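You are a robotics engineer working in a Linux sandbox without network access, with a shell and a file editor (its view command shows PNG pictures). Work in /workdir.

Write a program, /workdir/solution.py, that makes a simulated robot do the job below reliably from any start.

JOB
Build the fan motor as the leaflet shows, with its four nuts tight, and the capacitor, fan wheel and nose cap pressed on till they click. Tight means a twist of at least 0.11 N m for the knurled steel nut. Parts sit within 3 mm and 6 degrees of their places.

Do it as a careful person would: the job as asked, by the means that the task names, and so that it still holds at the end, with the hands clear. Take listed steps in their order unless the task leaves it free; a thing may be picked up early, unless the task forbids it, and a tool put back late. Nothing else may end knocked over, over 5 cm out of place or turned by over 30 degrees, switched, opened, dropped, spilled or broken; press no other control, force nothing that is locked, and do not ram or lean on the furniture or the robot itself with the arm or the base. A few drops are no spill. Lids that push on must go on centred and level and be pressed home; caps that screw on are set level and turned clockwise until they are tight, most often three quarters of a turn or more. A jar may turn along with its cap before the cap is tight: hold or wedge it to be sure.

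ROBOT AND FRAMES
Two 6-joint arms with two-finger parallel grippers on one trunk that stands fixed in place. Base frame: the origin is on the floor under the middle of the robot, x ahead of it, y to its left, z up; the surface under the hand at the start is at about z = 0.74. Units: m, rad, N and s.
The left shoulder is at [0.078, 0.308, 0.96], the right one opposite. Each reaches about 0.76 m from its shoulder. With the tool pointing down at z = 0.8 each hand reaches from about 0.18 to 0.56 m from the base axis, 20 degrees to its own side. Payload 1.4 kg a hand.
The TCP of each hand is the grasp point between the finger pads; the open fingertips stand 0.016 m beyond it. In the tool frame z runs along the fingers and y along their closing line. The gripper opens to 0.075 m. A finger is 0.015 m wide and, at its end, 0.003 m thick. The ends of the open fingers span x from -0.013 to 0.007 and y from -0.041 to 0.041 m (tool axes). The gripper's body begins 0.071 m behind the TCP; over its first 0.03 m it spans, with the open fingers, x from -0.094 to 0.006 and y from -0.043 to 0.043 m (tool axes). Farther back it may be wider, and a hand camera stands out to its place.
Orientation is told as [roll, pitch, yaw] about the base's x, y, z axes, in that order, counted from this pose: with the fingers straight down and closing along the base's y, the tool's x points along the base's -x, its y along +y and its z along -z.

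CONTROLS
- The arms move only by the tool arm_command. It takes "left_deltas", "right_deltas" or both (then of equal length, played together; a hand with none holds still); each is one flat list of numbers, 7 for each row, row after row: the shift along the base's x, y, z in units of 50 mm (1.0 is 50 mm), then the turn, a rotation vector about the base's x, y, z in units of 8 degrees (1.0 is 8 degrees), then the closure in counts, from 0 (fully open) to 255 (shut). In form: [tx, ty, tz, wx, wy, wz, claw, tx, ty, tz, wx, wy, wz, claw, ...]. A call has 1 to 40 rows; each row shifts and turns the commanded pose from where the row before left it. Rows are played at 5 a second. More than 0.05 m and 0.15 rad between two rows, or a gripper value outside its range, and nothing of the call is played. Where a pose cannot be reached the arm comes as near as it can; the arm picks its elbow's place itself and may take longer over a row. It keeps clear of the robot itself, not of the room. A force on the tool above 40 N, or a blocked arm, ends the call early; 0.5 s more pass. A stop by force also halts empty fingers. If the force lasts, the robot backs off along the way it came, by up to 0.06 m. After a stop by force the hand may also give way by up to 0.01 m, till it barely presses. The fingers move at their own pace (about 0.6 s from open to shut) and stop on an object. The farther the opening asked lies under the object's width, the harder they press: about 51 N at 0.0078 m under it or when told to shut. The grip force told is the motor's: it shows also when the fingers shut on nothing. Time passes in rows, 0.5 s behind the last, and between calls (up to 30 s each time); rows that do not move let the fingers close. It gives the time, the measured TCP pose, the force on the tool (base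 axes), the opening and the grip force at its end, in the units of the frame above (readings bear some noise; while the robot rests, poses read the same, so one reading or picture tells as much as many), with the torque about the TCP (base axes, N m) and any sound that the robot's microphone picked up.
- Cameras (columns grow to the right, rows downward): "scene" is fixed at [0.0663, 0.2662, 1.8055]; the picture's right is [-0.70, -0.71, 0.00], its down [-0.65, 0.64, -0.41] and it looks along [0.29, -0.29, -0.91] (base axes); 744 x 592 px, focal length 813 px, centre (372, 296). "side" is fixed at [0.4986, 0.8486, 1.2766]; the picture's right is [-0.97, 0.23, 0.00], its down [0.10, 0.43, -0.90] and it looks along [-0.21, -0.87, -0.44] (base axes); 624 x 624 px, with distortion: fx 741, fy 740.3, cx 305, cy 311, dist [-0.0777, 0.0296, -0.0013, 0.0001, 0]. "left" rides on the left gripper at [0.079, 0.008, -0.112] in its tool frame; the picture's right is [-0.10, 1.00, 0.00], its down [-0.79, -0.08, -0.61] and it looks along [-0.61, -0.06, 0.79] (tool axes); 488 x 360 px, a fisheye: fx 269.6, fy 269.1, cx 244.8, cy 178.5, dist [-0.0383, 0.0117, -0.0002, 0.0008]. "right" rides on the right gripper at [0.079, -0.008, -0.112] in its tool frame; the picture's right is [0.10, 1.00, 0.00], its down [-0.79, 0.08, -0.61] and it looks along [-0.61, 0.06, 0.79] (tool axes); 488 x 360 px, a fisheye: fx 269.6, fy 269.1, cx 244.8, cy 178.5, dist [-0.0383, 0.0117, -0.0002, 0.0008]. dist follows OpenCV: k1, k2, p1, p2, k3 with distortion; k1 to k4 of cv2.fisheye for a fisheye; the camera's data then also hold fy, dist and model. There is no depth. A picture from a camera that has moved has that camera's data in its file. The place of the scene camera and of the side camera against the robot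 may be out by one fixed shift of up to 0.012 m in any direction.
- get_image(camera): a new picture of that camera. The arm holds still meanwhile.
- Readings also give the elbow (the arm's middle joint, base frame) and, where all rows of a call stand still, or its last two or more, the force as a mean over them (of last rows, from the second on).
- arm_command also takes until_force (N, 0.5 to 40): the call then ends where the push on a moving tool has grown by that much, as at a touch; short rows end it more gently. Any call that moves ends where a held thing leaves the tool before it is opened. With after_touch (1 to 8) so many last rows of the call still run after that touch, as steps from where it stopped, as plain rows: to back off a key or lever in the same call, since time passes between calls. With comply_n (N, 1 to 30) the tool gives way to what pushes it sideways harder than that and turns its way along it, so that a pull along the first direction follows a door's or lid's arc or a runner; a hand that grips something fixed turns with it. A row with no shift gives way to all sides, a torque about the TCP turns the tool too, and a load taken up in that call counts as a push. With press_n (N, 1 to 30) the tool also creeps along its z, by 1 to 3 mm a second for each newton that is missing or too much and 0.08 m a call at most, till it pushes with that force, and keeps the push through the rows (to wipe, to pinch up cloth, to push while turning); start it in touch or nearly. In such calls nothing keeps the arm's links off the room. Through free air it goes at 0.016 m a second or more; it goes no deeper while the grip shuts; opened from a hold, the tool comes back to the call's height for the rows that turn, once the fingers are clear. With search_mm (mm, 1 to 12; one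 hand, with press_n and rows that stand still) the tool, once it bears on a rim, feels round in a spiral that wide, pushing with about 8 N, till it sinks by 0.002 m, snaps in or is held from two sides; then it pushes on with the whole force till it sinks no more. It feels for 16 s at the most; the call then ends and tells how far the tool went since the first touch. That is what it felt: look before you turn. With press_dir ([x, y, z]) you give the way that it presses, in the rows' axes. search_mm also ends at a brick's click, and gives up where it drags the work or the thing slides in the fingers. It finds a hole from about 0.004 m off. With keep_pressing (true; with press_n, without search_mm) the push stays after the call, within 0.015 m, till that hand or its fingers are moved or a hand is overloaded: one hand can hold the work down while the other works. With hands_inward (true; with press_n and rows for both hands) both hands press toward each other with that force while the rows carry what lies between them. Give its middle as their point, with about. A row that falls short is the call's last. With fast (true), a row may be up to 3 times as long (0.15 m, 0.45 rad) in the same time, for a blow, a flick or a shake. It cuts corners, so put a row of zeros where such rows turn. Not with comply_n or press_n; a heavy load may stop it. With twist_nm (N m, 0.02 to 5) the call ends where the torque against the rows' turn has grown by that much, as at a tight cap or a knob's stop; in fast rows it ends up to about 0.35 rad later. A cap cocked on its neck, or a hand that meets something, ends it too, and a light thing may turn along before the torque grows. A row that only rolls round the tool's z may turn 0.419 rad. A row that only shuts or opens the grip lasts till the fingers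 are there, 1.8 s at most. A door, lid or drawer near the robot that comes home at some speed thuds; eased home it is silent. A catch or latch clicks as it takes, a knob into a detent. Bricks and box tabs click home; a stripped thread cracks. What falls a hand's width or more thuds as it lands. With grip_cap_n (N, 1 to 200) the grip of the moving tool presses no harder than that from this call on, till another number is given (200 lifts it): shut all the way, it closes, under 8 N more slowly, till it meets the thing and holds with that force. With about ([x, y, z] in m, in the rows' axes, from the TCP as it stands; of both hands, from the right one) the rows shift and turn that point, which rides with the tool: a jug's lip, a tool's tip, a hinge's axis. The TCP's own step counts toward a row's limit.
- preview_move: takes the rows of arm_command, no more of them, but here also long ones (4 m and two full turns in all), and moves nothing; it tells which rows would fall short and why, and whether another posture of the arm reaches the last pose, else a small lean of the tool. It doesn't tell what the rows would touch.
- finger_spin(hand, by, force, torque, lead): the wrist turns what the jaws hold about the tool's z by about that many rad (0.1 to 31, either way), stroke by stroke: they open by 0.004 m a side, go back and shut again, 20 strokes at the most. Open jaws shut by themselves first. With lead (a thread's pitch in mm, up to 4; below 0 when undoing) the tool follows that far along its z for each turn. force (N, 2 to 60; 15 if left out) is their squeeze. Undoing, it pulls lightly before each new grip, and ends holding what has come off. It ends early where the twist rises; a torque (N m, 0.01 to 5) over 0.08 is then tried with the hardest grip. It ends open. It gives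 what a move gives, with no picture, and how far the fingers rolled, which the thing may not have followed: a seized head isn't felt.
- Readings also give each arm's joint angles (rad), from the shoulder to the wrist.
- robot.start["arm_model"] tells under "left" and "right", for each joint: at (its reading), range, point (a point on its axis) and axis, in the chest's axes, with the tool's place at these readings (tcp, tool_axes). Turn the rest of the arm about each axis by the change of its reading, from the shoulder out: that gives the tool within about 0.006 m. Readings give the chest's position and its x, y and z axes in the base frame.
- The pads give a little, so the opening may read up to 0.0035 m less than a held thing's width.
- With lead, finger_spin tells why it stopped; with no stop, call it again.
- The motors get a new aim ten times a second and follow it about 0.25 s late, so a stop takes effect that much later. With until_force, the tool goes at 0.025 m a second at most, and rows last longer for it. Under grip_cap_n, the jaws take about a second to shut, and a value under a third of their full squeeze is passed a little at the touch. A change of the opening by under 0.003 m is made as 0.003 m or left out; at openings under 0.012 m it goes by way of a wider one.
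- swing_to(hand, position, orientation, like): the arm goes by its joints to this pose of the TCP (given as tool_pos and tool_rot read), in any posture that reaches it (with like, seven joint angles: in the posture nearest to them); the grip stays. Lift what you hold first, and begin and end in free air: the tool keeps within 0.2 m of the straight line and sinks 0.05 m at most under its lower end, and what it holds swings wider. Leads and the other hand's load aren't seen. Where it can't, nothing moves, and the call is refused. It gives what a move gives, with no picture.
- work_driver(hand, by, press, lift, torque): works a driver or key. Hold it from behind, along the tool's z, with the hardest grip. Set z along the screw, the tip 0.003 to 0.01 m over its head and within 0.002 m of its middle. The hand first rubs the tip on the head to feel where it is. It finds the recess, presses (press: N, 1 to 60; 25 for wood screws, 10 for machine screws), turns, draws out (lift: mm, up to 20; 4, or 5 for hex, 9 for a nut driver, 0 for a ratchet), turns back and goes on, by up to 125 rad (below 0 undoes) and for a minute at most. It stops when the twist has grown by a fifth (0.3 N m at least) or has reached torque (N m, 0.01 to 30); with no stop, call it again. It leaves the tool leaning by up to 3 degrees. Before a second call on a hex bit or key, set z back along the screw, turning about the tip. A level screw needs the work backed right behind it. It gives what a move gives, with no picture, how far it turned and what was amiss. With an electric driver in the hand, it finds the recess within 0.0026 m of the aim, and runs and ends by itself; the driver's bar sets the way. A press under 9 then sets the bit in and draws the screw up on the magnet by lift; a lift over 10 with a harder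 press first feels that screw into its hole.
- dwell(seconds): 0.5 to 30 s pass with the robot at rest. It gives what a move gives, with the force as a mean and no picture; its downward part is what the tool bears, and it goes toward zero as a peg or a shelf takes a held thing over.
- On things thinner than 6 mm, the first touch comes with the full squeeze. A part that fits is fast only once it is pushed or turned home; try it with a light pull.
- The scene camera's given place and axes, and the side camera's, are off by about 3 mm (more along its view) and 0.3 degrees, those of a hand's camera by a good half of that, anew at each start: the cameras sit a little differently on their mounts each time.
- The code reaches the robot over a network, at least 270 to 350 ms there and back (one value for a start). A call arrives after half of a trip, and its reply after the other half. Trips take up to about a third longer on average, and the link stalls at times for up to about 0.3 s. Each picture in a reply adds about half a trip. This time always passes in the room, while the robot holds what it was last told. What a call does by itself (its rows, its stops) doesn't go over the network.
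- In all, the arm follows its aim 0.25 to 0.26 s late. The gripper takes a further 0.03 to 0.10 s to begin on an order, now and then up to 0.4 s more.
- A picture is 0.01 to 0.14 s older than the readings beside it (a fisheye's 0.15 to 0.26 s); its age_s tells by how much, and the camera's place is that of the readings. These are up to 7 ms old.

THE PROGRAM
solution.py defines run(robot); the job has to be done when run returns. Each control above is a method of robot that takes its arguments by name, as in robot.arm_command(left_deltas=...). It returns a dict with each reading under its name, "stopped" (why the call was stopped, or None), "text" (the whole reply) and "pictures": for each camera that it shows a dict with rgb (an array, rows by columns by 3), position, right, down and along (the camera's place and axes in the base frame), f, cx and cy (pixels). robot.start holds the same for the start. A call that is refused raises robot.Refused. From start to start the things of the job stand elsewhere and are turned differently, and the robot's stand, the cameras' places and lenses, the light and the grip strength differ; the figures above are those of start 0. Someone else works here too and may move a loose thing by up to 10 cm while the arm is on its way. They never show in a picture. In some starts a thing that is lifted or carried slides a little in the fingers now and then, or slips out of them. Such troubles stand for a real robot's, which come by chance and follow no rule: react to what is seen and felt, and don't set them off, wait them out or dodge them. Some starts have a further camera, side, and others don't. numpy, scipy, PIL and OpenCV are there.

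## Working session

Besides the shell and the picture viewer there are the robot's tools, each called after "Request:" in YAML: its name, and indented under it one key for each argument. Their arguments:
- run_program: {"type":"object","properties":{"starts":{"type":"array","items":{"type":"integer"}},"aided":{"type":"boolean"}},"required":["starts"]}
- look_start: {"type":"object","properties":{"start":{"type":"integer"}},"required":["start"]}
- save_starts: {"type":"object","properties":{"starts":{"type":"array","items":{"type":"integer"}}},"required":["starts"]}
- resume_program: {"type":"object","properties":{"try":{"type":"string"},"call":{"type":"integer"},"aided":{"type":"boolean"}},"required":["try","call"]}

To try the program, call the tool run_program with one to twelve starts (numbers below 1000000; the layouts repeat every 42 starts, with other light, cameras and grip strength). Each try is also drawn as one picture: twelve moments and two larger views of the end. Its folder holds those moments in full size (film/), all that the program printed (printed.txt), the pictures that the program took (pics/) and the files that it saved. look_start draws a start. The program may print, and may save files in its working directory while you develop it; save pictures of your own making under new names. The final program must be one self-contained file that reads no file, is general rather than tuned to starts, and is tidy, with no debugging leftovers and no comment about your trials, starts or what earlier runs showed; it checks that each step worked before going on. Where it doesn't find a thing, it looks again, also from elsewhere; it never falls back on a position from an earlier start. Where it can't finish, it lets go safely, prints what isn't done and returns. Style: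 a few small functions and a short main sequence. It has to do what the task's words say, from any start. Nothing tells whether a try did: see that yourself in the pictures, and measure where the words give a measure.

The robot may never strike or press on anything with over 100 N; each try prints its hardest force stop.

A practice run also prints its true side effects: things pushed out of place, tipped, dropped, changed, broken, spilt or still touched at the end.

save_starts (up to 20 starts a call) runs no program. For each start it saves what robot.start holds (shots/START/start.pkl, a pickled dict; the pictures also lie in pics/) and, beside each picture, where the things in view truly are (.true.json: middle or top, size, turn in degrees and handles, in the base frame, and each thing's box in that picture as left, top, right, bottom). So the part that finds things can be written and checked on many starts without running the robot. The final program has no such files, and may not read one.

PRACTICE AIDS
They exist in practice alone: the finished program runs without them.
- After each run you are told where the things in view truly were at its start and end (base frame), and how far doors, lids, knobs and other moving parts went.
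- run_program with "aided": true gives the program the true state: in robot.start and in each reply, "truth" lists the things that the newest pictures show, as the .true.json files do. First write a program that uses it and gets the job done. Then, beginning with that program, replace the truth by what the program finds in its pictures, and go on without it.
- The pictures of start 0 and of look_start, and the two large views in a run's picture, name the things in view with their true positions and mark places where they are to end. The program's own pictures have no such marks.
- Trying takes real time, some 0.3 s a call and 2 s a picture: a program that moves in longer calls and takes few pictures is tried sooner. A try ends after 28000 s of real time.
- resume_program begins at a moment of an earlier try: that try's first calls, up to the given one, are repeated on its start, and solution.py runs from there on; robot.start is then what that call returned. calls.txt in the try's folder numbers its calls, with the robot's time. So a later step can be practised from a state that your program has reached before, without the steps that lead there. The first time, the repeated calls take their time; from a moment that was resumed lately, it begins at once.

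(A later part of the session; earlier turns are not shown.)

Request:
run_program:
  starts: [56,59,62,63,64,65,66,69,71,75,79,81]

```text
start 56: the program ran to its end; ended at 335 s after 127 calls; force stops 0; side effects: fan run is still touched; picture: runs/037_start56/film.png
truly, at the start (base frame, m): bronze bush middle [0.577, 0.158, 0.759], turned -18.0 degrees; oil felt ring middle [0.529, 0.13, 0.762], turned -90.0 degrees; wound motor core middle [0.391, 0.173, 0.769], turned 170.0 degrees; motor rotor middle [0.375, 0.081, 0.813], turned -139.0 degrees; red shaft collar middle [0.536, 0.078, 0.757], turned -82.0 degrees; black stud sleeve middle [0.547, 0.324, 0.76], turned 7.0 degrees; black stud sleeve middle [0.384, -0.022, 0.76], turned -138.0 degrees; black stud sleeve middle [0.636, 0.167, 0.76], turned -27.0 degrees; black stud sleeve middle [0.414, -0.011, 0.76], turned -158.0 degrees; bearing plate middle [0.599, -0.18, 0.769], turned -90.0 degrees; knurled steel nut middle [0.448, -0.156, 0.758], turned -134.0 degrees; knurled steel nut middle [0.357, -0.308, 0.758], turned 83.0 degrees; knurled steel nut middle [0.406, -0.256, 0.758], turned -84.0 degrees; knurled steel nut middle [0.42, -0.321, 0.758], turned 141.0 degrees; black run capacitor middle [0.363, -0.142, 0.758], turned 175.0 degrees; teal fan wheel middle [0.549, -0.328, 0.77], turned -90.0 degrees
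truly, at the end (base frame, m): bronze bush middle [0.539, -0.01, 0.769], turned -48.0 degrees; oil felt ring middle [0.529, 0.13, 0.762], turned -90.0 degrees; wound motor core middle [0.391, 0.173, 0.769], turned 170.0 degrees; motor rotor middle [0.375, 0.081, 0.813], turned -139.0 degrees; red shaft collar middle [0.536, 0.078, 0.757], turned -82.0 degrees; black stud sleeve middle [0.547, 0.324, 0.76], turned 7.0 degrees; black stud sleeve middle [0.384, -0.022, 0.76], turned -138.0 degrees; black stud sleeve middle [0.636, 0.167, 0.76], turned -27.0 degrees; black stud sleeve middle [0.414, -0.011, 0.76], turned -158.0 degrees; bearing plate middle [0.599, -0.18, 0.769], turned -90.0 degrees; knurled steel nut middle [0.448, -0.156, 0.758], turned -134.0 degrees; knurled steel nut middle [0.357, -0.308, 0.758], turned 83.0 degrees; knurled steel nut middle [0.406, -0.256, 0.758], turned -84.0 degrees; knurled steel nut middle [0.42, -0.321, 0.758], turned 141.0 degrees; black run capacitor middle [0.344, 0.045, 1.044], turned 59.0 degrees; teal fan wheel middle [0.549, -0.328, 0.77], turned -90.0 degrees
trying again: the left arm fell short
trying again: there is no free way
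trying again: there is no free way
trying again: there is no free way
trying again: there is no free way
trying again: there is no free way
trying again: there is no free way
FAILED 01capacitor RuntimeError('too many troubles')

start 59: the program ran to its end; ended at 2063 s after 837 calls; force stops 0; side effects: fan nut3 is still touched; picture: runs/037_start59/film.png
truly, at the start (base frame, m): bronze bush middle [0.509, 0.027, 0.759], turned 143.0 degrees; oil felt ring middle [0.529, 0.08, 0.762], turned -90.0 degrees; wound motor core middle [0.436, 0.137, 0.769], turned 74.0 degrees; motor rotor middle [0.514, 0.205, 0.813], turned -157.0 degrees; red shaft collar middle [0.621, -0.017, 0.757], turned -121.0 degrees; black stud sleeve middle [0.424, 0.23, 0.76], turned 86.0 degrees; black stud sleeve middle [0.411, -0.007, 0.76], turned -174.0 degrees; black stud sleeve middle [0.375, -0.141, 0.76], turned -81.0 degrees; black stud sleeve middle [0.399, 0.057, 0.76], turned -145.0 degrees; bearing plate middle [0.599, -0.23, 0.769], turned -90.0 degrees; knurled steel nut middle [0.346, -0.2, 0.758], turned 111.0 degrees; knurled steel nut middle [0.488, -0.252, 0.758], turned 116.0 degrees; knurled steel nut middle [0.389, -0.304, 0.758], turned -90.0 degrees; knurled steel nut middle [0.424, -0.461, 0.758], turned 98.0 degrees; black run capacitor middle [0.463, -0.192, 0.758], turned 128.0 degrees; teal fan wheel middle [0.549, -0.378, 0.77], turned -90.0 degrees
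truly, at the end (base frame, m): bronze bush middle [0.539, -0.059, 0.769], turned 176.0 degrees; oil felt ring middle [0.539, -0.059, 0.772], turned -98.0 degrees; wound motor core middle [0.539, -0.06, 0.796], turned 90.0 degrees; motor rotor middle [0.539, -0.059, 0.825], turned 158.0 degrees; red shaft collar middle [0.539, -0.059, 0.813], turned -116.0 degrees; black stud sleeve middle [0.517, -0.089, 0.814], turned 92.0 degrees; black stud sleeve middle [0.559, -0.089, 0.814], turned -159.0 degrees; black stud sleeve middle [0.518, -0.029, 0.814], turned -66.0 degrees; black stud sleeve middle [0.56, -0.029, 0.814], turned -128.0 degrees; bearing plate middle [0.54, -0.06, 0.831], turned -90.0 degrees; knurled steel nut middle [0.519, -0.029, 0.834], turned 110.0 degrees; knurled steel nut middle [0.488, -0.252, 0.758], turned 116.0 degrees; knurled steel nut middle [0.56, -0.09, 0.834], turned 143.0 degrees; knurled steel nut middle [0.561, -0.03, 0.834], turned 125.0 degrees; black run capacitor middle [0.539, -0.128, 0.78], turned 89.0 degrees; teal fan wheel middle [0.549, -0.377, 0.77], turned -90.0 degrees
FAILED 13nut RuntimeError('out of real time')

start 62: the program ran to its end; ended at 2184 s after 878 calls; force stops 0; side effects: none; picture: runs/037_start62/film.png
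truly, at the start (base frame, m): bronze bush middle [0.345, 0.042, 0.759], turned -119.0 degrees; oil felt ring middle [0.429, 0.13, 0.762], turned -90.0 degrees; wound motor core middle [0.5, 0.176, 0.769], turned 73.0 degrees; motor rotor middle [0.353, 0.256, 0.813], turned -125.0 degrees; red shaft collar middle [0.372, -0.019, 0.757], turned 70.0 degrees; black stud sleeve middle [0.458, 0.35, 0.76], turned -176.0 degrees; black stud sleeve middle [0.341, 0.17, 0.76], turned -28.0 degrees; black stud sleeve middle [0.333, -0.065, 0.76], turned 170.0 degrees; black stud sleeve middle [0.378, 0.168, 0.76], turned -153.0 degrees; bearing plate middle [0.499, -0.18, 0.769], turned -90.0 degrees; knurled steel nut middle [0.262, -0.08, 0.758], turned -96.0 degrees; knurled steel nut middle [0.269, -0.287, 0.758], turned 24.0 degrees; knurled steel nut middle [0.275, -0.334, 0.758], turned 37.0 degrees; knurled steel nut middle [0.299, -0.415, 0.758], turned -106.0 degrees; black run capacitor middle [0.354, -0.156, 0.758], turned 20.0 degrees; teal fan wheel middle [0.449, -0.328, 0.77], turned -90.0 degrees
truly, at the end (base frame, m): bronze bush middle [0.439, -0.009, 0.769], turned -121.0 degrees; oil felt ring middle [0.438, -0.009, 0.772], turned -122.0 degrees; wound motor core middle [0.439, -0.009, 0.796], turned 89.0 degrees; motor rotor middle [0.439, -0.009, 0.825], turned -172.0 degrees; red shaft collar middle [0.439, -0.009, 0.813], turned 86.0 degrees; black stud sleeve middle [0.461, 0.021, 0.814], turned 62.0 degrees; black stud sleeve middle [0.419, 0.021, 0.814], turned -43.0 degrees; black stud sleeve middle [0.418, -0.039, 0.814], turned 168.0 degrees; black stud sleeve middle [0.46, -0.039, 0.814], turned -166.0 degrees; bearing plate middle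 [0.439, -0.009, 0.831], turned -91.0 degrees; knurled steel nut middle [0.46, -0.04, 0.834], turned -139.0 degrees; knurled steel nut middle [0.419, 0.021, 0.834], turned -62.0 degrees; knurled steel nut middle [0.461, 0.02, 0.834], turned -14.0 degrees; knurled steel nut middle [0.418, -0.039, 0.834], turned -19.0 degrees; black run capacitor middle [0.439, -0.077, 0.78], turned -90.0 degrees; teal fan wheel middle [0.439, -0.016, 0.868], turned -90.0 degrees
done

start 63: the program ran to its end; ended at 2346 s after 976 calls; force stops 0; side effects: none; picture: runs/037_start63/film.png
truly, at the start (base frame, m): bronze bush middle [0.621, -0.099, 0.759], turned 132.0 degrees; oil felt ring middle [0.529, 0.08, 0.762], turned -90.0 degrees; wound motor core middle [0.371, 0.21, 0.769], turned -38.0 degrees; motor rotor middle [0.476, 0.22, 0.813], turned 98.0 degrees; red shaft collar middle [0.637, -0.019, 0.757], turned -33.0 degrees; black stud sleeve middle [0.378, 0.326, 0.76], turned -2.0 degrees; black stud sleeve middle [0.443, 0.126, 0.76], turned -10.0 degrees; black stud sleeve middle [0.468, 0.164, 0.76], turned 121.0 degrees; black stud sleeve middle [0.42, -0.1, 0.76], turned 58.0 degrees; bearing plate middle [0.599, -0.23, 0.769], turned -90.0 degrees; knurled steel nut middle [0.352, 0.012, 0.758], turned 121.0 degrees; knurled steel nut middle [0.354, -0.316, 0.758], turned 68.0 degrees; knurled steel nut middle [0.39, -0.393, 0.758], turned 150.0 degrees; knurled steel nut middle [0.444, -0.384, 0.758], turned -39.0 degrees; black run capacitor middle [0.405, -0.205, 0.758], turned -178.0 degrees; teal fan wheel middle [0.549, -0.378, 0.77], turned -90.0 degrees
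truly, at the end (base frame, m): bronze bush middle [0.54, -0.061, 0.769], turned 156.0 degrees; oil felt ring middle [0.54, -0.061, 0.772], turned -137.0 degrees; wound motor core middle [0.54, -0.061, 0.796], turned -91.0 degrees; motor rotor middle [0.54, -0.061, 0.825], turned 66.0 degrees; red shaft collar middle [0.54, -0.061, 0.813], turned -13.0 degrees; black stud sleeve middle [0.519, -0.09, 0.814], turned -66.0 degrees; black stud sleeve middle [0.52, -0.03, 0.814], turned -11.0 degrees; black stud sleeve middle [0.561, -0.091, 0.814], turned 141.0 degrees; black stud sleeve middle [0.561, -0.031, 0.814], turned 74.0 degrees; bearing plate middle [0.54, -0.061, 0.831], turned -91.0 degrees; knurled steel nut middle [0.561, -0.031, 0.834], turned 79.0 degrees; knurled steel nut middle [0.519, -0.03, 0.834], turned 34.0 degrees; knurled steel nut middle [0.561, -0.091, 0.834], turned -174.0 degrees; knurled steel nut middle [0.519, -0.09, 0.834], turned -44.0 degrees; black run capacitor middle [0.54, -0.128, 0.78], turned 89.0 degrees; teal fan wheel middle [0.54, -0.068, 0.868], turned -90.0 degrees
FAILED 16cap RuntimeError('out of real time')

start 64: the program ran to its end; ended at 2144 s after 915 calls; force stops 0; side effects: none; picture: runs/037_start64/film.png
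truly, at the start (base frame, m): bronze bush middle [0.394, -0.042, 0.759], turned 167.0 degrees; oil felt ring middle [0.479, 0.03, 0.762], turned -90.0 degrees; wound motor core middle [0.382, -0.117, 0.769], turned 74.0 degrees; motor rotor middle [0.323, -0.016, 0.813], turned 67.0 degrees; red shaft collar middle [0.556, -0.025, 0.757], turned -130.0 degrees; black stud sleeve middle [0.532, 0.244, 0.76], turned -36.0 degrees; black stud sleeve middle [0.501, 0.152, 0.76], turned 79.0 degrees; black stud sleeve middle [0.384, -0.011, 0.76], turned -24.0 degrees; black stud sleeve middle [0.496, 0.072, 0.76], turned 27.0 degrees; bearing plate middle [0.549, -0.28, 0.769], turned -90.0 degrees; knurled steel nut middle [0.304, -0.234, 0.758], turned 94.0 degrees; knurled steel nut middle [0.436, -0.294, 0.758], turned 100.0 degrees; knurled steel nut middle [0.396, -0.502, 0.758], turned -10.0 degrees; knurled steel nut middle [0.382, -0.552, 0.747], turned -122.0 degrees; black run capacitor middle [0.296, -0.128, 0.758], turned -163.0 degrees; teal fan wheel middle [0.512, -0.441, 0.767], turned 104.0 degrees
truly, at the end (base frame, m): bronze bush middle [0.489, -0.109, 0.769], turned -152.0 degrees; oil felt ring middle [0.489, -0.109, 0.772], turned -108.0 degrees; wound motor core middle [0.49, -0.109, 0.796], turned 90.0 degrees; motor rotor middle [0.489, -0.109, 0.825], turned 65.0 degrees; red shaft collar middle [0.489, -0.109, 0.813], turned -149.0 degrees; black stud sleeve middle [0.469, -0.139, 0.814], turned -67.0 degrees; black stud sleeve middle [0.511, -0.079, 0.814], turned 51.0 degrees; black stud sleeve middle [0.468, -0.08, 0.814], turned -39.0 degrees; black stud sleeve middle [0.51, -0.14, 0.814], turned 84.0 degrees; bearing plate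 middle [0.489, -0.109, 0.831], turned -91.0 degrees; knurled steel nut middle [0.51, -0.14, 0.834], turned -21.0 degrees; knurled steel nut middle [0.469, -0.079, 0.834], turned -1.0 degrees; knurled steel nut middle [0.511, -0.08, 0.834], turned 32.0 degrees; knurled steel nut middle [0.468, -0.139, 0.834], turned -108.0 degrees; black run capacitor middle [0.489, -0.177, 0.78], turned 90.0 degrees; teal fan wheel middle [0.483, -0.105, 0.868], turned 150.0 degrees
done

start 65: the program ran to its end; ended at 2661 s after 1189 calls; force stops 0; side effects: fan nut0 is still touched; picture: runs/037_start65/film.png
truly, at the start (base frame, m): bronze bush middle [0.576, -0.185, 0.759], turned 34.0 degrees; oil felt ring middle [0.479, -0.02, 0.762], turned -90.0 degrees; wound motor core middle [0.543, 0.06, 0.769], turned 27.0 degrees; motor rotor middle [0.397, 0.11, 0.813], turned 47.0 degrees; red shaft collar middle [0.582, -0.106, 0.757], turned 34.0 degrees; black stud sleeve middle [0.552, 0.179, 0.76], turned -112.0 degrees; black stud sleeve middle [0.359, -0.129, 0.76], turned 54.0 degrees; black stud sleeve middle [0.383, 0.036, 0.76], turned -39.0 degrees; black stud sleeve middle [0.364, -0.008, 0.76], turned -15.0 degrees; bearing plate middle [0.549, -0.33, 0.769], turned -90.0 degrees; knurled steel nut middle [0.3, -0.067, 0.758], turned -9.0 degrees; knurled steel nut middle [0.283, -0.577, 0.747], turned 68.0 degrees; knurled steel nut middle [0.395, -0.479, 0.758], turned 162.0 degrees; knurled steel nut middle [0.38, -0.544, 0.758], turned -128.0 degrees; black run capacitor middle [0.498, -0.324, 0.758], turned 8.0 degrees; teal fan wheel middle [0.516, -0.504, 0.768], turned 4.0 degrees
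truly, at the end (base frame, m): bronze bush middle [0.508, -0.168, 0.774], turned 42.0 degrees; oil felt ring middle [0.509, -0.168, 0.777], turned -106.0 degrees; wound motor core middle [0.506, -0.168, 0.801], turned 74.0 degrees; motor rotor middle [0.503, -0.167, 0.829], turned -4.0 degrees; red shaft collar middle [0.504, -0.166, 0.818], turned -16.0 degrees; black stud sleeve middle [0.532, -0.144, 0.821], turned -160.0 degrees; black stud sleeve middle [0.492, -0.133, 0.817], turned -24.0 degrees; black stud sleeve middle [0.477, -0.19, 0.816], turned -52.0 degrees; black stud sleeve middle [0.516, -0.201, 0.82], turned -106.0 degrees; bearing plate middle [0.502, -0.167, 0.835], turned -106.0 degrees; knurled steel nut middle [0.512, -0.128, 0.839], turned -41.0 degrees; knurled steel nut middle [0.515, -0.201, 0.84], turned -73.0 degrees; knurled steel nut middle [0.491, -0.132, 0.838], turned -120.0 degrees; knurled steel nut middle [0.38, -0.544, 0.758], turned -128.0 degrees; black run capacitor middle [0.49, -0.233, 0.784], turned 74.0 degrees; teal fan wheel middle [0.518, -0.504, 0.768], turned 3.0 degrees
trying again: the fingers slipped off a nut
trying again: the nut is not in its seat
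trying again: a nut does not go on its stud
trying again: a nut does not go on its stud
trying again: a nut does not go on its stud
trying again: a nut does not go on its stud
trying again: a nut does not go on its stud
FAILED 12nut RuntimeError('too many troubles')
FAILED 13nut RuntimeError('out of real time')

start 66: the program ran to its end; ended at 2316 s after 906 calls; force stops 0; side effects: none; picture: runs/037_start66/film.png
truly, at the start (base frame, m): bronze bush middle [0.492, -0.009, 0.759], turned 170.0 degrees; oil felt ring middle [0.479, 0.03, 0.762], turned -90.0 degrees; wound motor core middle [0.485, 0.166, 0.769], turned 164.0 degrees; motor rotor middle [0.372, -0.018, 0.813], turned 130.0 degrees; red shaft collar middle [0.533, 0.016, 0.757], turned -38.0 degrees; black stud sleeve middle [0.472, 0.248, 0.76], turned 48.0 degrees; black stud sleeve middle [0.56, 0.072, 0.76], turned -172.0 degrees; black stud sleeve middle [0.517, 0.101, 0.76], turned 160.0 degrees; black stud sleeve middle [0.327, -0.158, 0.76], turned -132.0 degrees; bearing plate middle [0.549, -0.28, 0.769], turned -90.0 degrees; knurled steel nut middle [0.304, -0.064, 0.758], turned 163.0 degrees; knurled steel nut middle [0.319, -0.391, 0.758], turned -60.0 degrees; knurled steel nut middle [0.324, -0.438, 0.758], turned -134.0 degrees; knurled steel nut middle [0.399, -0.411, 0.758], turned 73.0 degrees; black run capacitor middle [0.369, -0.268, 0.758], turned 48.0 degrees; teal fan wheel middle [0.519, -0.447, 0.766], turned 176.0 degrees
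truly, at the end (base frame, m): bronze bush middle [0.489, -0.109, 0.769], turned 178.0 degrees; oil felt ring middle [0.489, -0.109, 0.772], turned -50.0 degrees; wound motor core middle [0.49, -0.109, 0.796], turned 90.0 degrees; motor rotor middle [0.489, -0.109, 0.825], turned 113.0 degrees; red shaft collar middle [0.489, -0.108, 0.813], turned -84.0 degrees; black stud sleeve middle [0.511, -0.079, 0.814], turned 4.0 degrees; black stud sleeve middle [0.468, -0.139, 0.814], turned 176.0 degrees; black stud sleeve middle [0.469, -0.079, 0.814], turned 131.0 degrees; black stud sleeve middle [0.51, -0.139, 0.814], turned 153.0 degrees; bearing plate middle [0.489, -0.109, 0.831], turned -90.0 degrees; knurled steel nut middle [0.51, -0.08, 0.834], turned 92.0 degrees; knurled steel nut middle [0.51, -0.14, 0.834], turned -174.0 degrees; knurled steel nut middle [0.468, -0.079, 0.834], turned -133.0 degrees; knurled steel nut middle [0.468, -0.139, 0.834], turned 59.0 degrees; black run capacitor middle [0.489, -0.177, 0.78], turned 90.0 degrees; teal fan wheel middle [0.489, -0.116, 0.868], turned -90.0 degrees
trying again: the right arm stopped in row 2 (right hand): the held thing left the tool; the commanded pose is now the measured one
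done

start 69: the program ran to its end; ended at 2403 s after 1030 calls; force stops 0; side effects: fan wheel is still touched; picture: runs/037_start69/film.png
truly, at the start (base frame, m): bronze bush middle [0.449, 0.046, 0.759], turned 2.0 degrees; oil felt ring middle [0.529, 0.13, 0.762], turned -90.0 degrees; wound motor core middle [0.621, 0.167, 0.769], turned 93.0 degrees; motor rotor middle [0.413, 0.268, 0.813], turned -93.0 degrees; red shaft collar middle [0.63, 0.097, 0.757], turned 1.0 degrees; black stud sleeve middle [0.486, 0.324, 0.76], turned -152.0 degrees; black stud sleeve middle [0.407, 0.084, 0.76], turned -114.0 degrees; black stud sleeve middle [0.436, 0.145, 0.76], turned 52.0 degrees; black stud sleeve middle [0.46, 0.198, 0.76], turned 88.0 degrees; bearing plate middle [0.599, -0.18, 0.769], turned -90.0 degrees; knurled steel nut middle [0.335, 0.052, 0.747], turned 74.0 degrees; knurled steel nut middle [0.452, -0.209, 0.758], turned 8.0 degrees; knurled steel nut middle [0.392, -0.265, 0.758], turned 108.0 degrees; knurled steel nut middle [0.389, -0.306, 0.758], turned -90.0 degrees; black run capacitor middle [0.344, 0.105, 0.758], turned -166.0 degrees; teal fan wheel middle [0.532, -0.378, 0.764], turned 138.0 degrees
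truly, at the end (base frame, m): bronze bush middle [0.535, -0.013, 0.775], turned -2.0 degrees; oil felt ring middle [0.534, -0.013, 0.778], turned -134.0 degrees; wound motor core middle [0.534, -0.013, 0.802], turned 88.0 degrees; motor rotor middle [0.536, -0.013, 0.833], turned -126.0 degrees; red shaft collar middle [0.535, -0.012, 0.822], turned -14.0 degrees; black stud sleeve middle [0.515, 0.017, 0.82], turned 164.0 degrees; black stud sleeve middle [0.513, -0.042, 0.821], turned -128.0 degrees; black stud sleeve middle [0.557, 0.016, 0.819], turned 19.0 degrees; black stud sleeve middle [0.555, -0.043, 0.82], turned 100.0 degrees; bearing plate middle [0.536, -0.013, 0.837], turned -92.0 degrees; knurled steel nut middle [0.516, 0.018, 0.84], turned -17.0 degrees; knurled steel nut middle [0.514, -0.042, 0.841], turned -32.0 degrees; knurled steel nut middle [0.558, 0.017, 0.839], turned 86.0 degrees; knurled steel nut middle [0.556, -0.043, 0.84], turned -73.0 degrees; black run capacitor middle [0.533, -0.081, 0.787], turned 88.0 degrees; teal fan wheel middle [0.53, -0.009, 0.877], turned 150.0 degrees
trying again: the arm does not get there
FAILED 15wheel RuntimeError('out of real time')

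start 71: the program ran to its end; ended at 2479 s after 1057 calls; force stops 0; side effects: fan nose is still touched; picture: runs/037_start71/film.png
truly, at the start (base frame, m): bronze bush middle [0.642, -0.015, 0.759], turned -80.0 degrees; oil felt ring middle [0.529, 0.13, 0.762], turned -90.0 degrees; wound motor core middle [0.539, 0.255, 0.769], turned 147.0 degrees; motor rotor middle [0.397, 0.227, 0.813], turned -176.0 degrees; red shaft collar middle [0.492, 0.071, 0.757], turned -133.0 degrees; black stud sleeve middle [0.347, 0.354, 0.76], turned 113.0 degrees; black stud sleeve middle [0.434, -0.054, 0.76], turned 84.0 degrees; black stud sleeve middle [0.375, 0.018, 0.76], turned -122.0 degrees; black stud sleeve middle [0.372, -0.05, 0.76], turned -31.0 degrees; bearing plate middle [0.599, -0.18, 0.769], turned -90.0 degrees; knurled steel nut middle [0.346, 0.036, 0.758], turned -8.0 degrees; knurled steel nut middle [0.352, -0.292, 0.758], turned -127.0 degrees; knurled steel nut middle [0.45, -0.324, 0.758], turned 55.0 degrees; knurled steel nut middle [0.391, -0.378, 0.758], turned -9.0 degrees; black run capacitor middle [0.537, -0.15, 0.758], turned 26.0 degrees; teal fan wheel middle [0.551, -0.378, 0.766], turned -7.0 degrees
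truly, at the end (base frame, m): bronze bush middle [0.54, -0.01, 0.769], turned -112.0 degrees; oil felt ring middle [0.54, -0.01, 0.772], turned -137.0 degrees; wound motor core middle [0.54, -0.01, 0.796], turned 90.0 degrees; motor rotor middle [0.541, -0.01, 0.825], turned 151.0 degrees; red shaft collar middle [0.541, -0.01, 0.813], turned -119.0 degrees; black stud sleeve middle [0.52, -0.04, 0.814], turned 97.0 degrees; black stud sleeve middle [0.561, -0.04, 0.814], turned 115.0 degrees; black stud sleeve middle [0.52, 0.02, 0.814], turned -121.0 degrees; black stud sleeve middle [0.562, 0.02, 0.814], turned -34.0 degrees; bearing plate middle [0.541, -0.01, 0.831], turned -90.0 degrees; knurled steel nut middle [0.52, 0.02, 0.834], turned -38.0 degrees; knurled steel nut middle [0.561, -0.04, 0.834], turned -114.0 degrees; knurled steel nut middle [0.519, -0.04, 0.834], turned 33.0 degrees; knurled steel nut middle [0.562, 0.02, 0.834], turned 28.0 degrees; black run capacitor middle [0.54, -0.078, 0.78], turned -90.0 degrees; teal fan wheel middle [0.549, -0.005, 0.868], turned 30.0 degrees
FAILED 16cap RuntimeError('out of real time')

start 75: the program ran to its end; ended at 2414 s after 882 calls; force stops 0; side effects: fan nut3 is still touched; picture: runs/037_start75/film.png
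truly, at the start (base frame, m): bronze bush middle [0.298, -0.093, 0.759], turned -115.0 degrees; oil felt ring middle [0.379, 0.08, 0.762], turned -90.0 degrees; wound motor core middle [0.419, 0.182, 0.769], turned -132.0 degrees; motor rotor middle [0.232, 0.026, 0.813], turned 33.0 degrees; red shaft collar middle [0.421, 0.106, 0.757], turned -147.0 degrees; black stud sleeve middle [0.423, 0.264, 0.76], turned -68.0 degrees; black stud sleeve middle [0.284, 0.136, 0.76], turned 123.0 degrees; black stud sleeve middle [0.305, 0.198, 0.76], turned 61.0 degrees; black stud sleeve middle [0.224, -0.019, 0.76], turned -158.0 degrees; bearing plate middle [0.449, -0.23, 0.769], turned -90.0 degrees; knurled steel nut middle [0.212, -0.148, 0.758], turned -64.0 degrees; knurled steel nut middle [0.195, -0.326, 0.758], turned -118.0 degrees; knurled steel nut middle [0.245, -0.493, 0.747], turned 76.0 degrees; knurled steel nut middle [0.233, -0.404, 0.758], turned 7.0 degrees; black run capacitor middle [0.21, -0.215, 0.758], turned 153.0 degrees; teal fan wheel middle [0.399, -0.378, 0.77], turned -90.0 degrees
truly, at the end (base frame, m): bronze bush middle [0.388, -0.06, 0.769], turned -131.0 degrees; oil felt ring middle [0.388, -0.06, 0.772], turned -58.0 degrees; wound motor core middle [0.389, -0.06, 0.796], turned 90.0 degrees; motor rotor middle [0.388, -0.06, 0.825], turned -14.0 degrees; red shaft collar middle [0.388, -0.06, 0.813], turned -158.0 degrees; black stud sleeve middle [0.411, -0.03, 0.814], turned -165.0 degrees; black stud sleeve middle [0.369, -0.03, 0.814], turned 137.0 degrees; black stud sleeve middle [0.41, -0.09, 0.814], turned 63.0 degrees; black stud sleeve middle [0.368, -0.089, 0.814], turned 92.0 degrees; bearing plate middle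 [0.389, -0.059, 0.831], turned -90.0 degrees; knurled steel nut middle [0.368, -0.03, 0.834], turned -73.0 degrees; knurled steel nut middle [0.41, -0.09, 0.834], turned 52.0 degrees; knurled steel nut middle [0.41, -0.03, 0.834], turned 124.0 degrees; knurled steel nut middle [0.368, -0.09, 0.834], turned 144.0 degrees; black run capacitor middle [0.389, -0.128, 0.78], turned 90.0 degrees; teal fan wheel middle [0.399, -0.377, 0.77], turned -90.0 degrees
trying again: the capacitor lies in another way
FAILED 14nut RuntimeError('out of real time')

start 79: the program ran to its end; ended at 2296 s after 889 calls; force stops 0; side effects: none; picture: runs/037_start79/film.png
truly, at the start (base frame, m): bronze bush middle [0.543, -0.03, 0.759], turned -23.0 degrees; oil felt ring middle [0.429, 0.03, 0.762], turned -90.0 degrees; wound motor core middle [0.484, 0.14, 0.769], turned -90.0 degrees; motor rotor middle [0.322, -0.112, 0.813], turned 70.0 degrees; red shaft collar middle [0.542, 0.004, 0.757], turned 126.0 degrees; black stud sleeve middle [0.272, 0.272, 0.76], turned 178.0 degrees; black stud sleeve middle [0.386, 0.077, 0.76], turned -65.0 degrees; black stud sleeve middle [0.285, -0.039, 0.76], turned 94.0 degrees; black stud sleeve middle [0.333, 0.028, 0.76], turned 3.0 degrees; bearing plate middle [0.499, -0.28, 0.769], turned -90.0 degrees; knurled steel nut middle [0.266, -0.132, 0.758], turned 19.0 degrees; knurled steel nut middle [0.266, -0.479, 0.758], turned -98.0 degrees; knurled steel nut middle [0.374, -0.548, 0.747], turned -170.0 degrees; knurled steel nut middle [0.342, -0.511, 0.758], turned -25.0 degrees; black run capacitor middle [0.251, -0.224, 0.758], turned -164.0 degrees; teal fan wheel middle [0.422, -0.404, 0.766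], turned 85.0 degrees
truly, at the end (base frame, m): bronze bush middle [0.44, -0.11, 0.769], turned -7.0 degrees; oil felt ring middle [0.439, -0.11, 0.772], turned 92.0 degrees; wound motor core middle [0.439, -0.11, 0.796], turned -91.0 degrees; motor rotor middle [0.44, -0.11, 0.825], turned 66.0 degrees; red shaft collar middle [0.439, -0.111, 0.813], turned 112.0 degrees; black stud sleeve middle [0.418, -0.14, 0.814], turned 138.0 degrees; black stud sleeve middle [0.419, -0.08, 0.814], turned -94.0 degrees; black stud sleeve middle [0.46, -0.141, 0.814], turned 4.0 degrees; black stud sleeve middle [0.461, -0.08, 0.814], turned 2.0 degrees; bearing plate middle [0.44, -0.111, 0.831], turned -91.0 degrees; knurled steel nut middle [0.418, -0.14, 0.834], turned -78.0 degrees; knurled steel nut middle [0.461, -0.08, 0.834], turned -12.0 degrees; knurled steel nut middle [0.46, -0.14, 0.834], turned 180.0 degrees; knurled steel nut middle [0.419, -0.08, 0.834], turned -3.0 degrees; black run capacitor middle [0.439, -0.178, 0.78], turned 89.0 degrees; teal fan wheel middle [0.433, -0.107, 0.868], turned 150.0 degrees
done

start 81: the program ran to its end; ended at 2289 s after 961 calls; force stops 1, the hardest at 40 N; side effects: none; picture: runs/037_start81/film.png
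truly, at the start (base frame, m): bronze bush middle [0.446, 0.036, 0.759], turned 95.0 degrees; oil felt ring middle [0.429, 0.08, 0.762], turned -90.0 degrees; wound motor core middle [0.454, 0.148, 0.769], turned -179.0 degrees; motor rotor middle [0.318, 0.124, 0.813], turned 172.0 degrees; red shaft collar middle [0.359, 0.016, 0.757], turned -21.0 degrees; black stud sleeve middle [0.4, 0.227, 0.76], turned -168.0 degrees; black stud sleeve middle [0.323, 0.075, 0.76], turned 9.0 degrees; black stud sleeve middle [0.309, -0.097, 0.76], turned 152.0 degrees; black stud sleeve middle [0.297, -0.036, 0.76], turned -124.0 degrees; bearing plate middle [0.499, -0.23, 0.769], turned -90.0 degrees; knurled steel nut middle [0.254, -0.048, 0.758], turned -168.0 degrees; knurled steel nut middle [0.254, -0.238, 0.758], turned -55.0 degrees; knurled steel nut middle [0.323, -0.319, 0.758], turned -65.0 degrees; knurled steel nut middle [0.336, -0.401, 0.758], turned 49.0 degrees; black run capacitor middle [0.262, -0.174, 0.758], turned 121.0 degrees; teal fan wheel middle [0.446, -0.421, 0.764], turned -2.0 degrees
truly, at the end (base frame, m): bronze bush middle [0.429, -0.064, 0.773], turned 119.0 degrees; oil felt ring middle [0.43, -0.063, 0.776], turned -121.0 degrees; wound motor core middle [0.43, -0.062, 0.8], turned 99.0 degrees; motor rotor middle [0.434, -0.063, 0.829], turned 173.0 degrees; red shaft collar middle [0.433, -0.063, 0.817], turned -73.0 degrees; black stud sleeve middle [0.458, -0.09, 0.816], turned -122.0 degrees; black stud sleeve middle [0.407, -0.037, 0.82], turned 175.0 degrees; black stud sleeve middle [0.417, -0.096, 0.82], turned -130.0 degrees; bearing plate middle [0.435, -0.063, 0.834], turned -81.0 degrees; knurled steel nut middle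 [0.445, -0.109, 0.773], turned -156.0 degrees; knurled steel nut middle [0.46, -0.089, 0.835], turned 165.0 degrees; knurled steel nut middle [0.409, -0.036, 0.839], turned -46.0 degrees; knurled steel nut middle [0.45, -0.03, 0.835], turned 24.0 degrees; black run capacitor middle [0.441, -0.131, 0.783], turned 99.0 degrees; teal fan wheel middle [0.446, -0.421, 0.764], turned -2.0 degrees; white nose cap middle [0.465, -0.309, 0.761], turned 6.0 degrees
trying again: the arm does not get there
trying again: the fingers slipped off a nut
trying again: the fingers slipped off a nut
trying again: the arm does not get there
trying again: the arm does not get there
trying again: the arm does not get there
trying again: the arm does not get there
FAILED 13nut RuntimeError('too many troubles')
trying again: the arm does not get there
trying again: a nut came off its stud
FAILED 14nut RuntimeError('out of real time')
```

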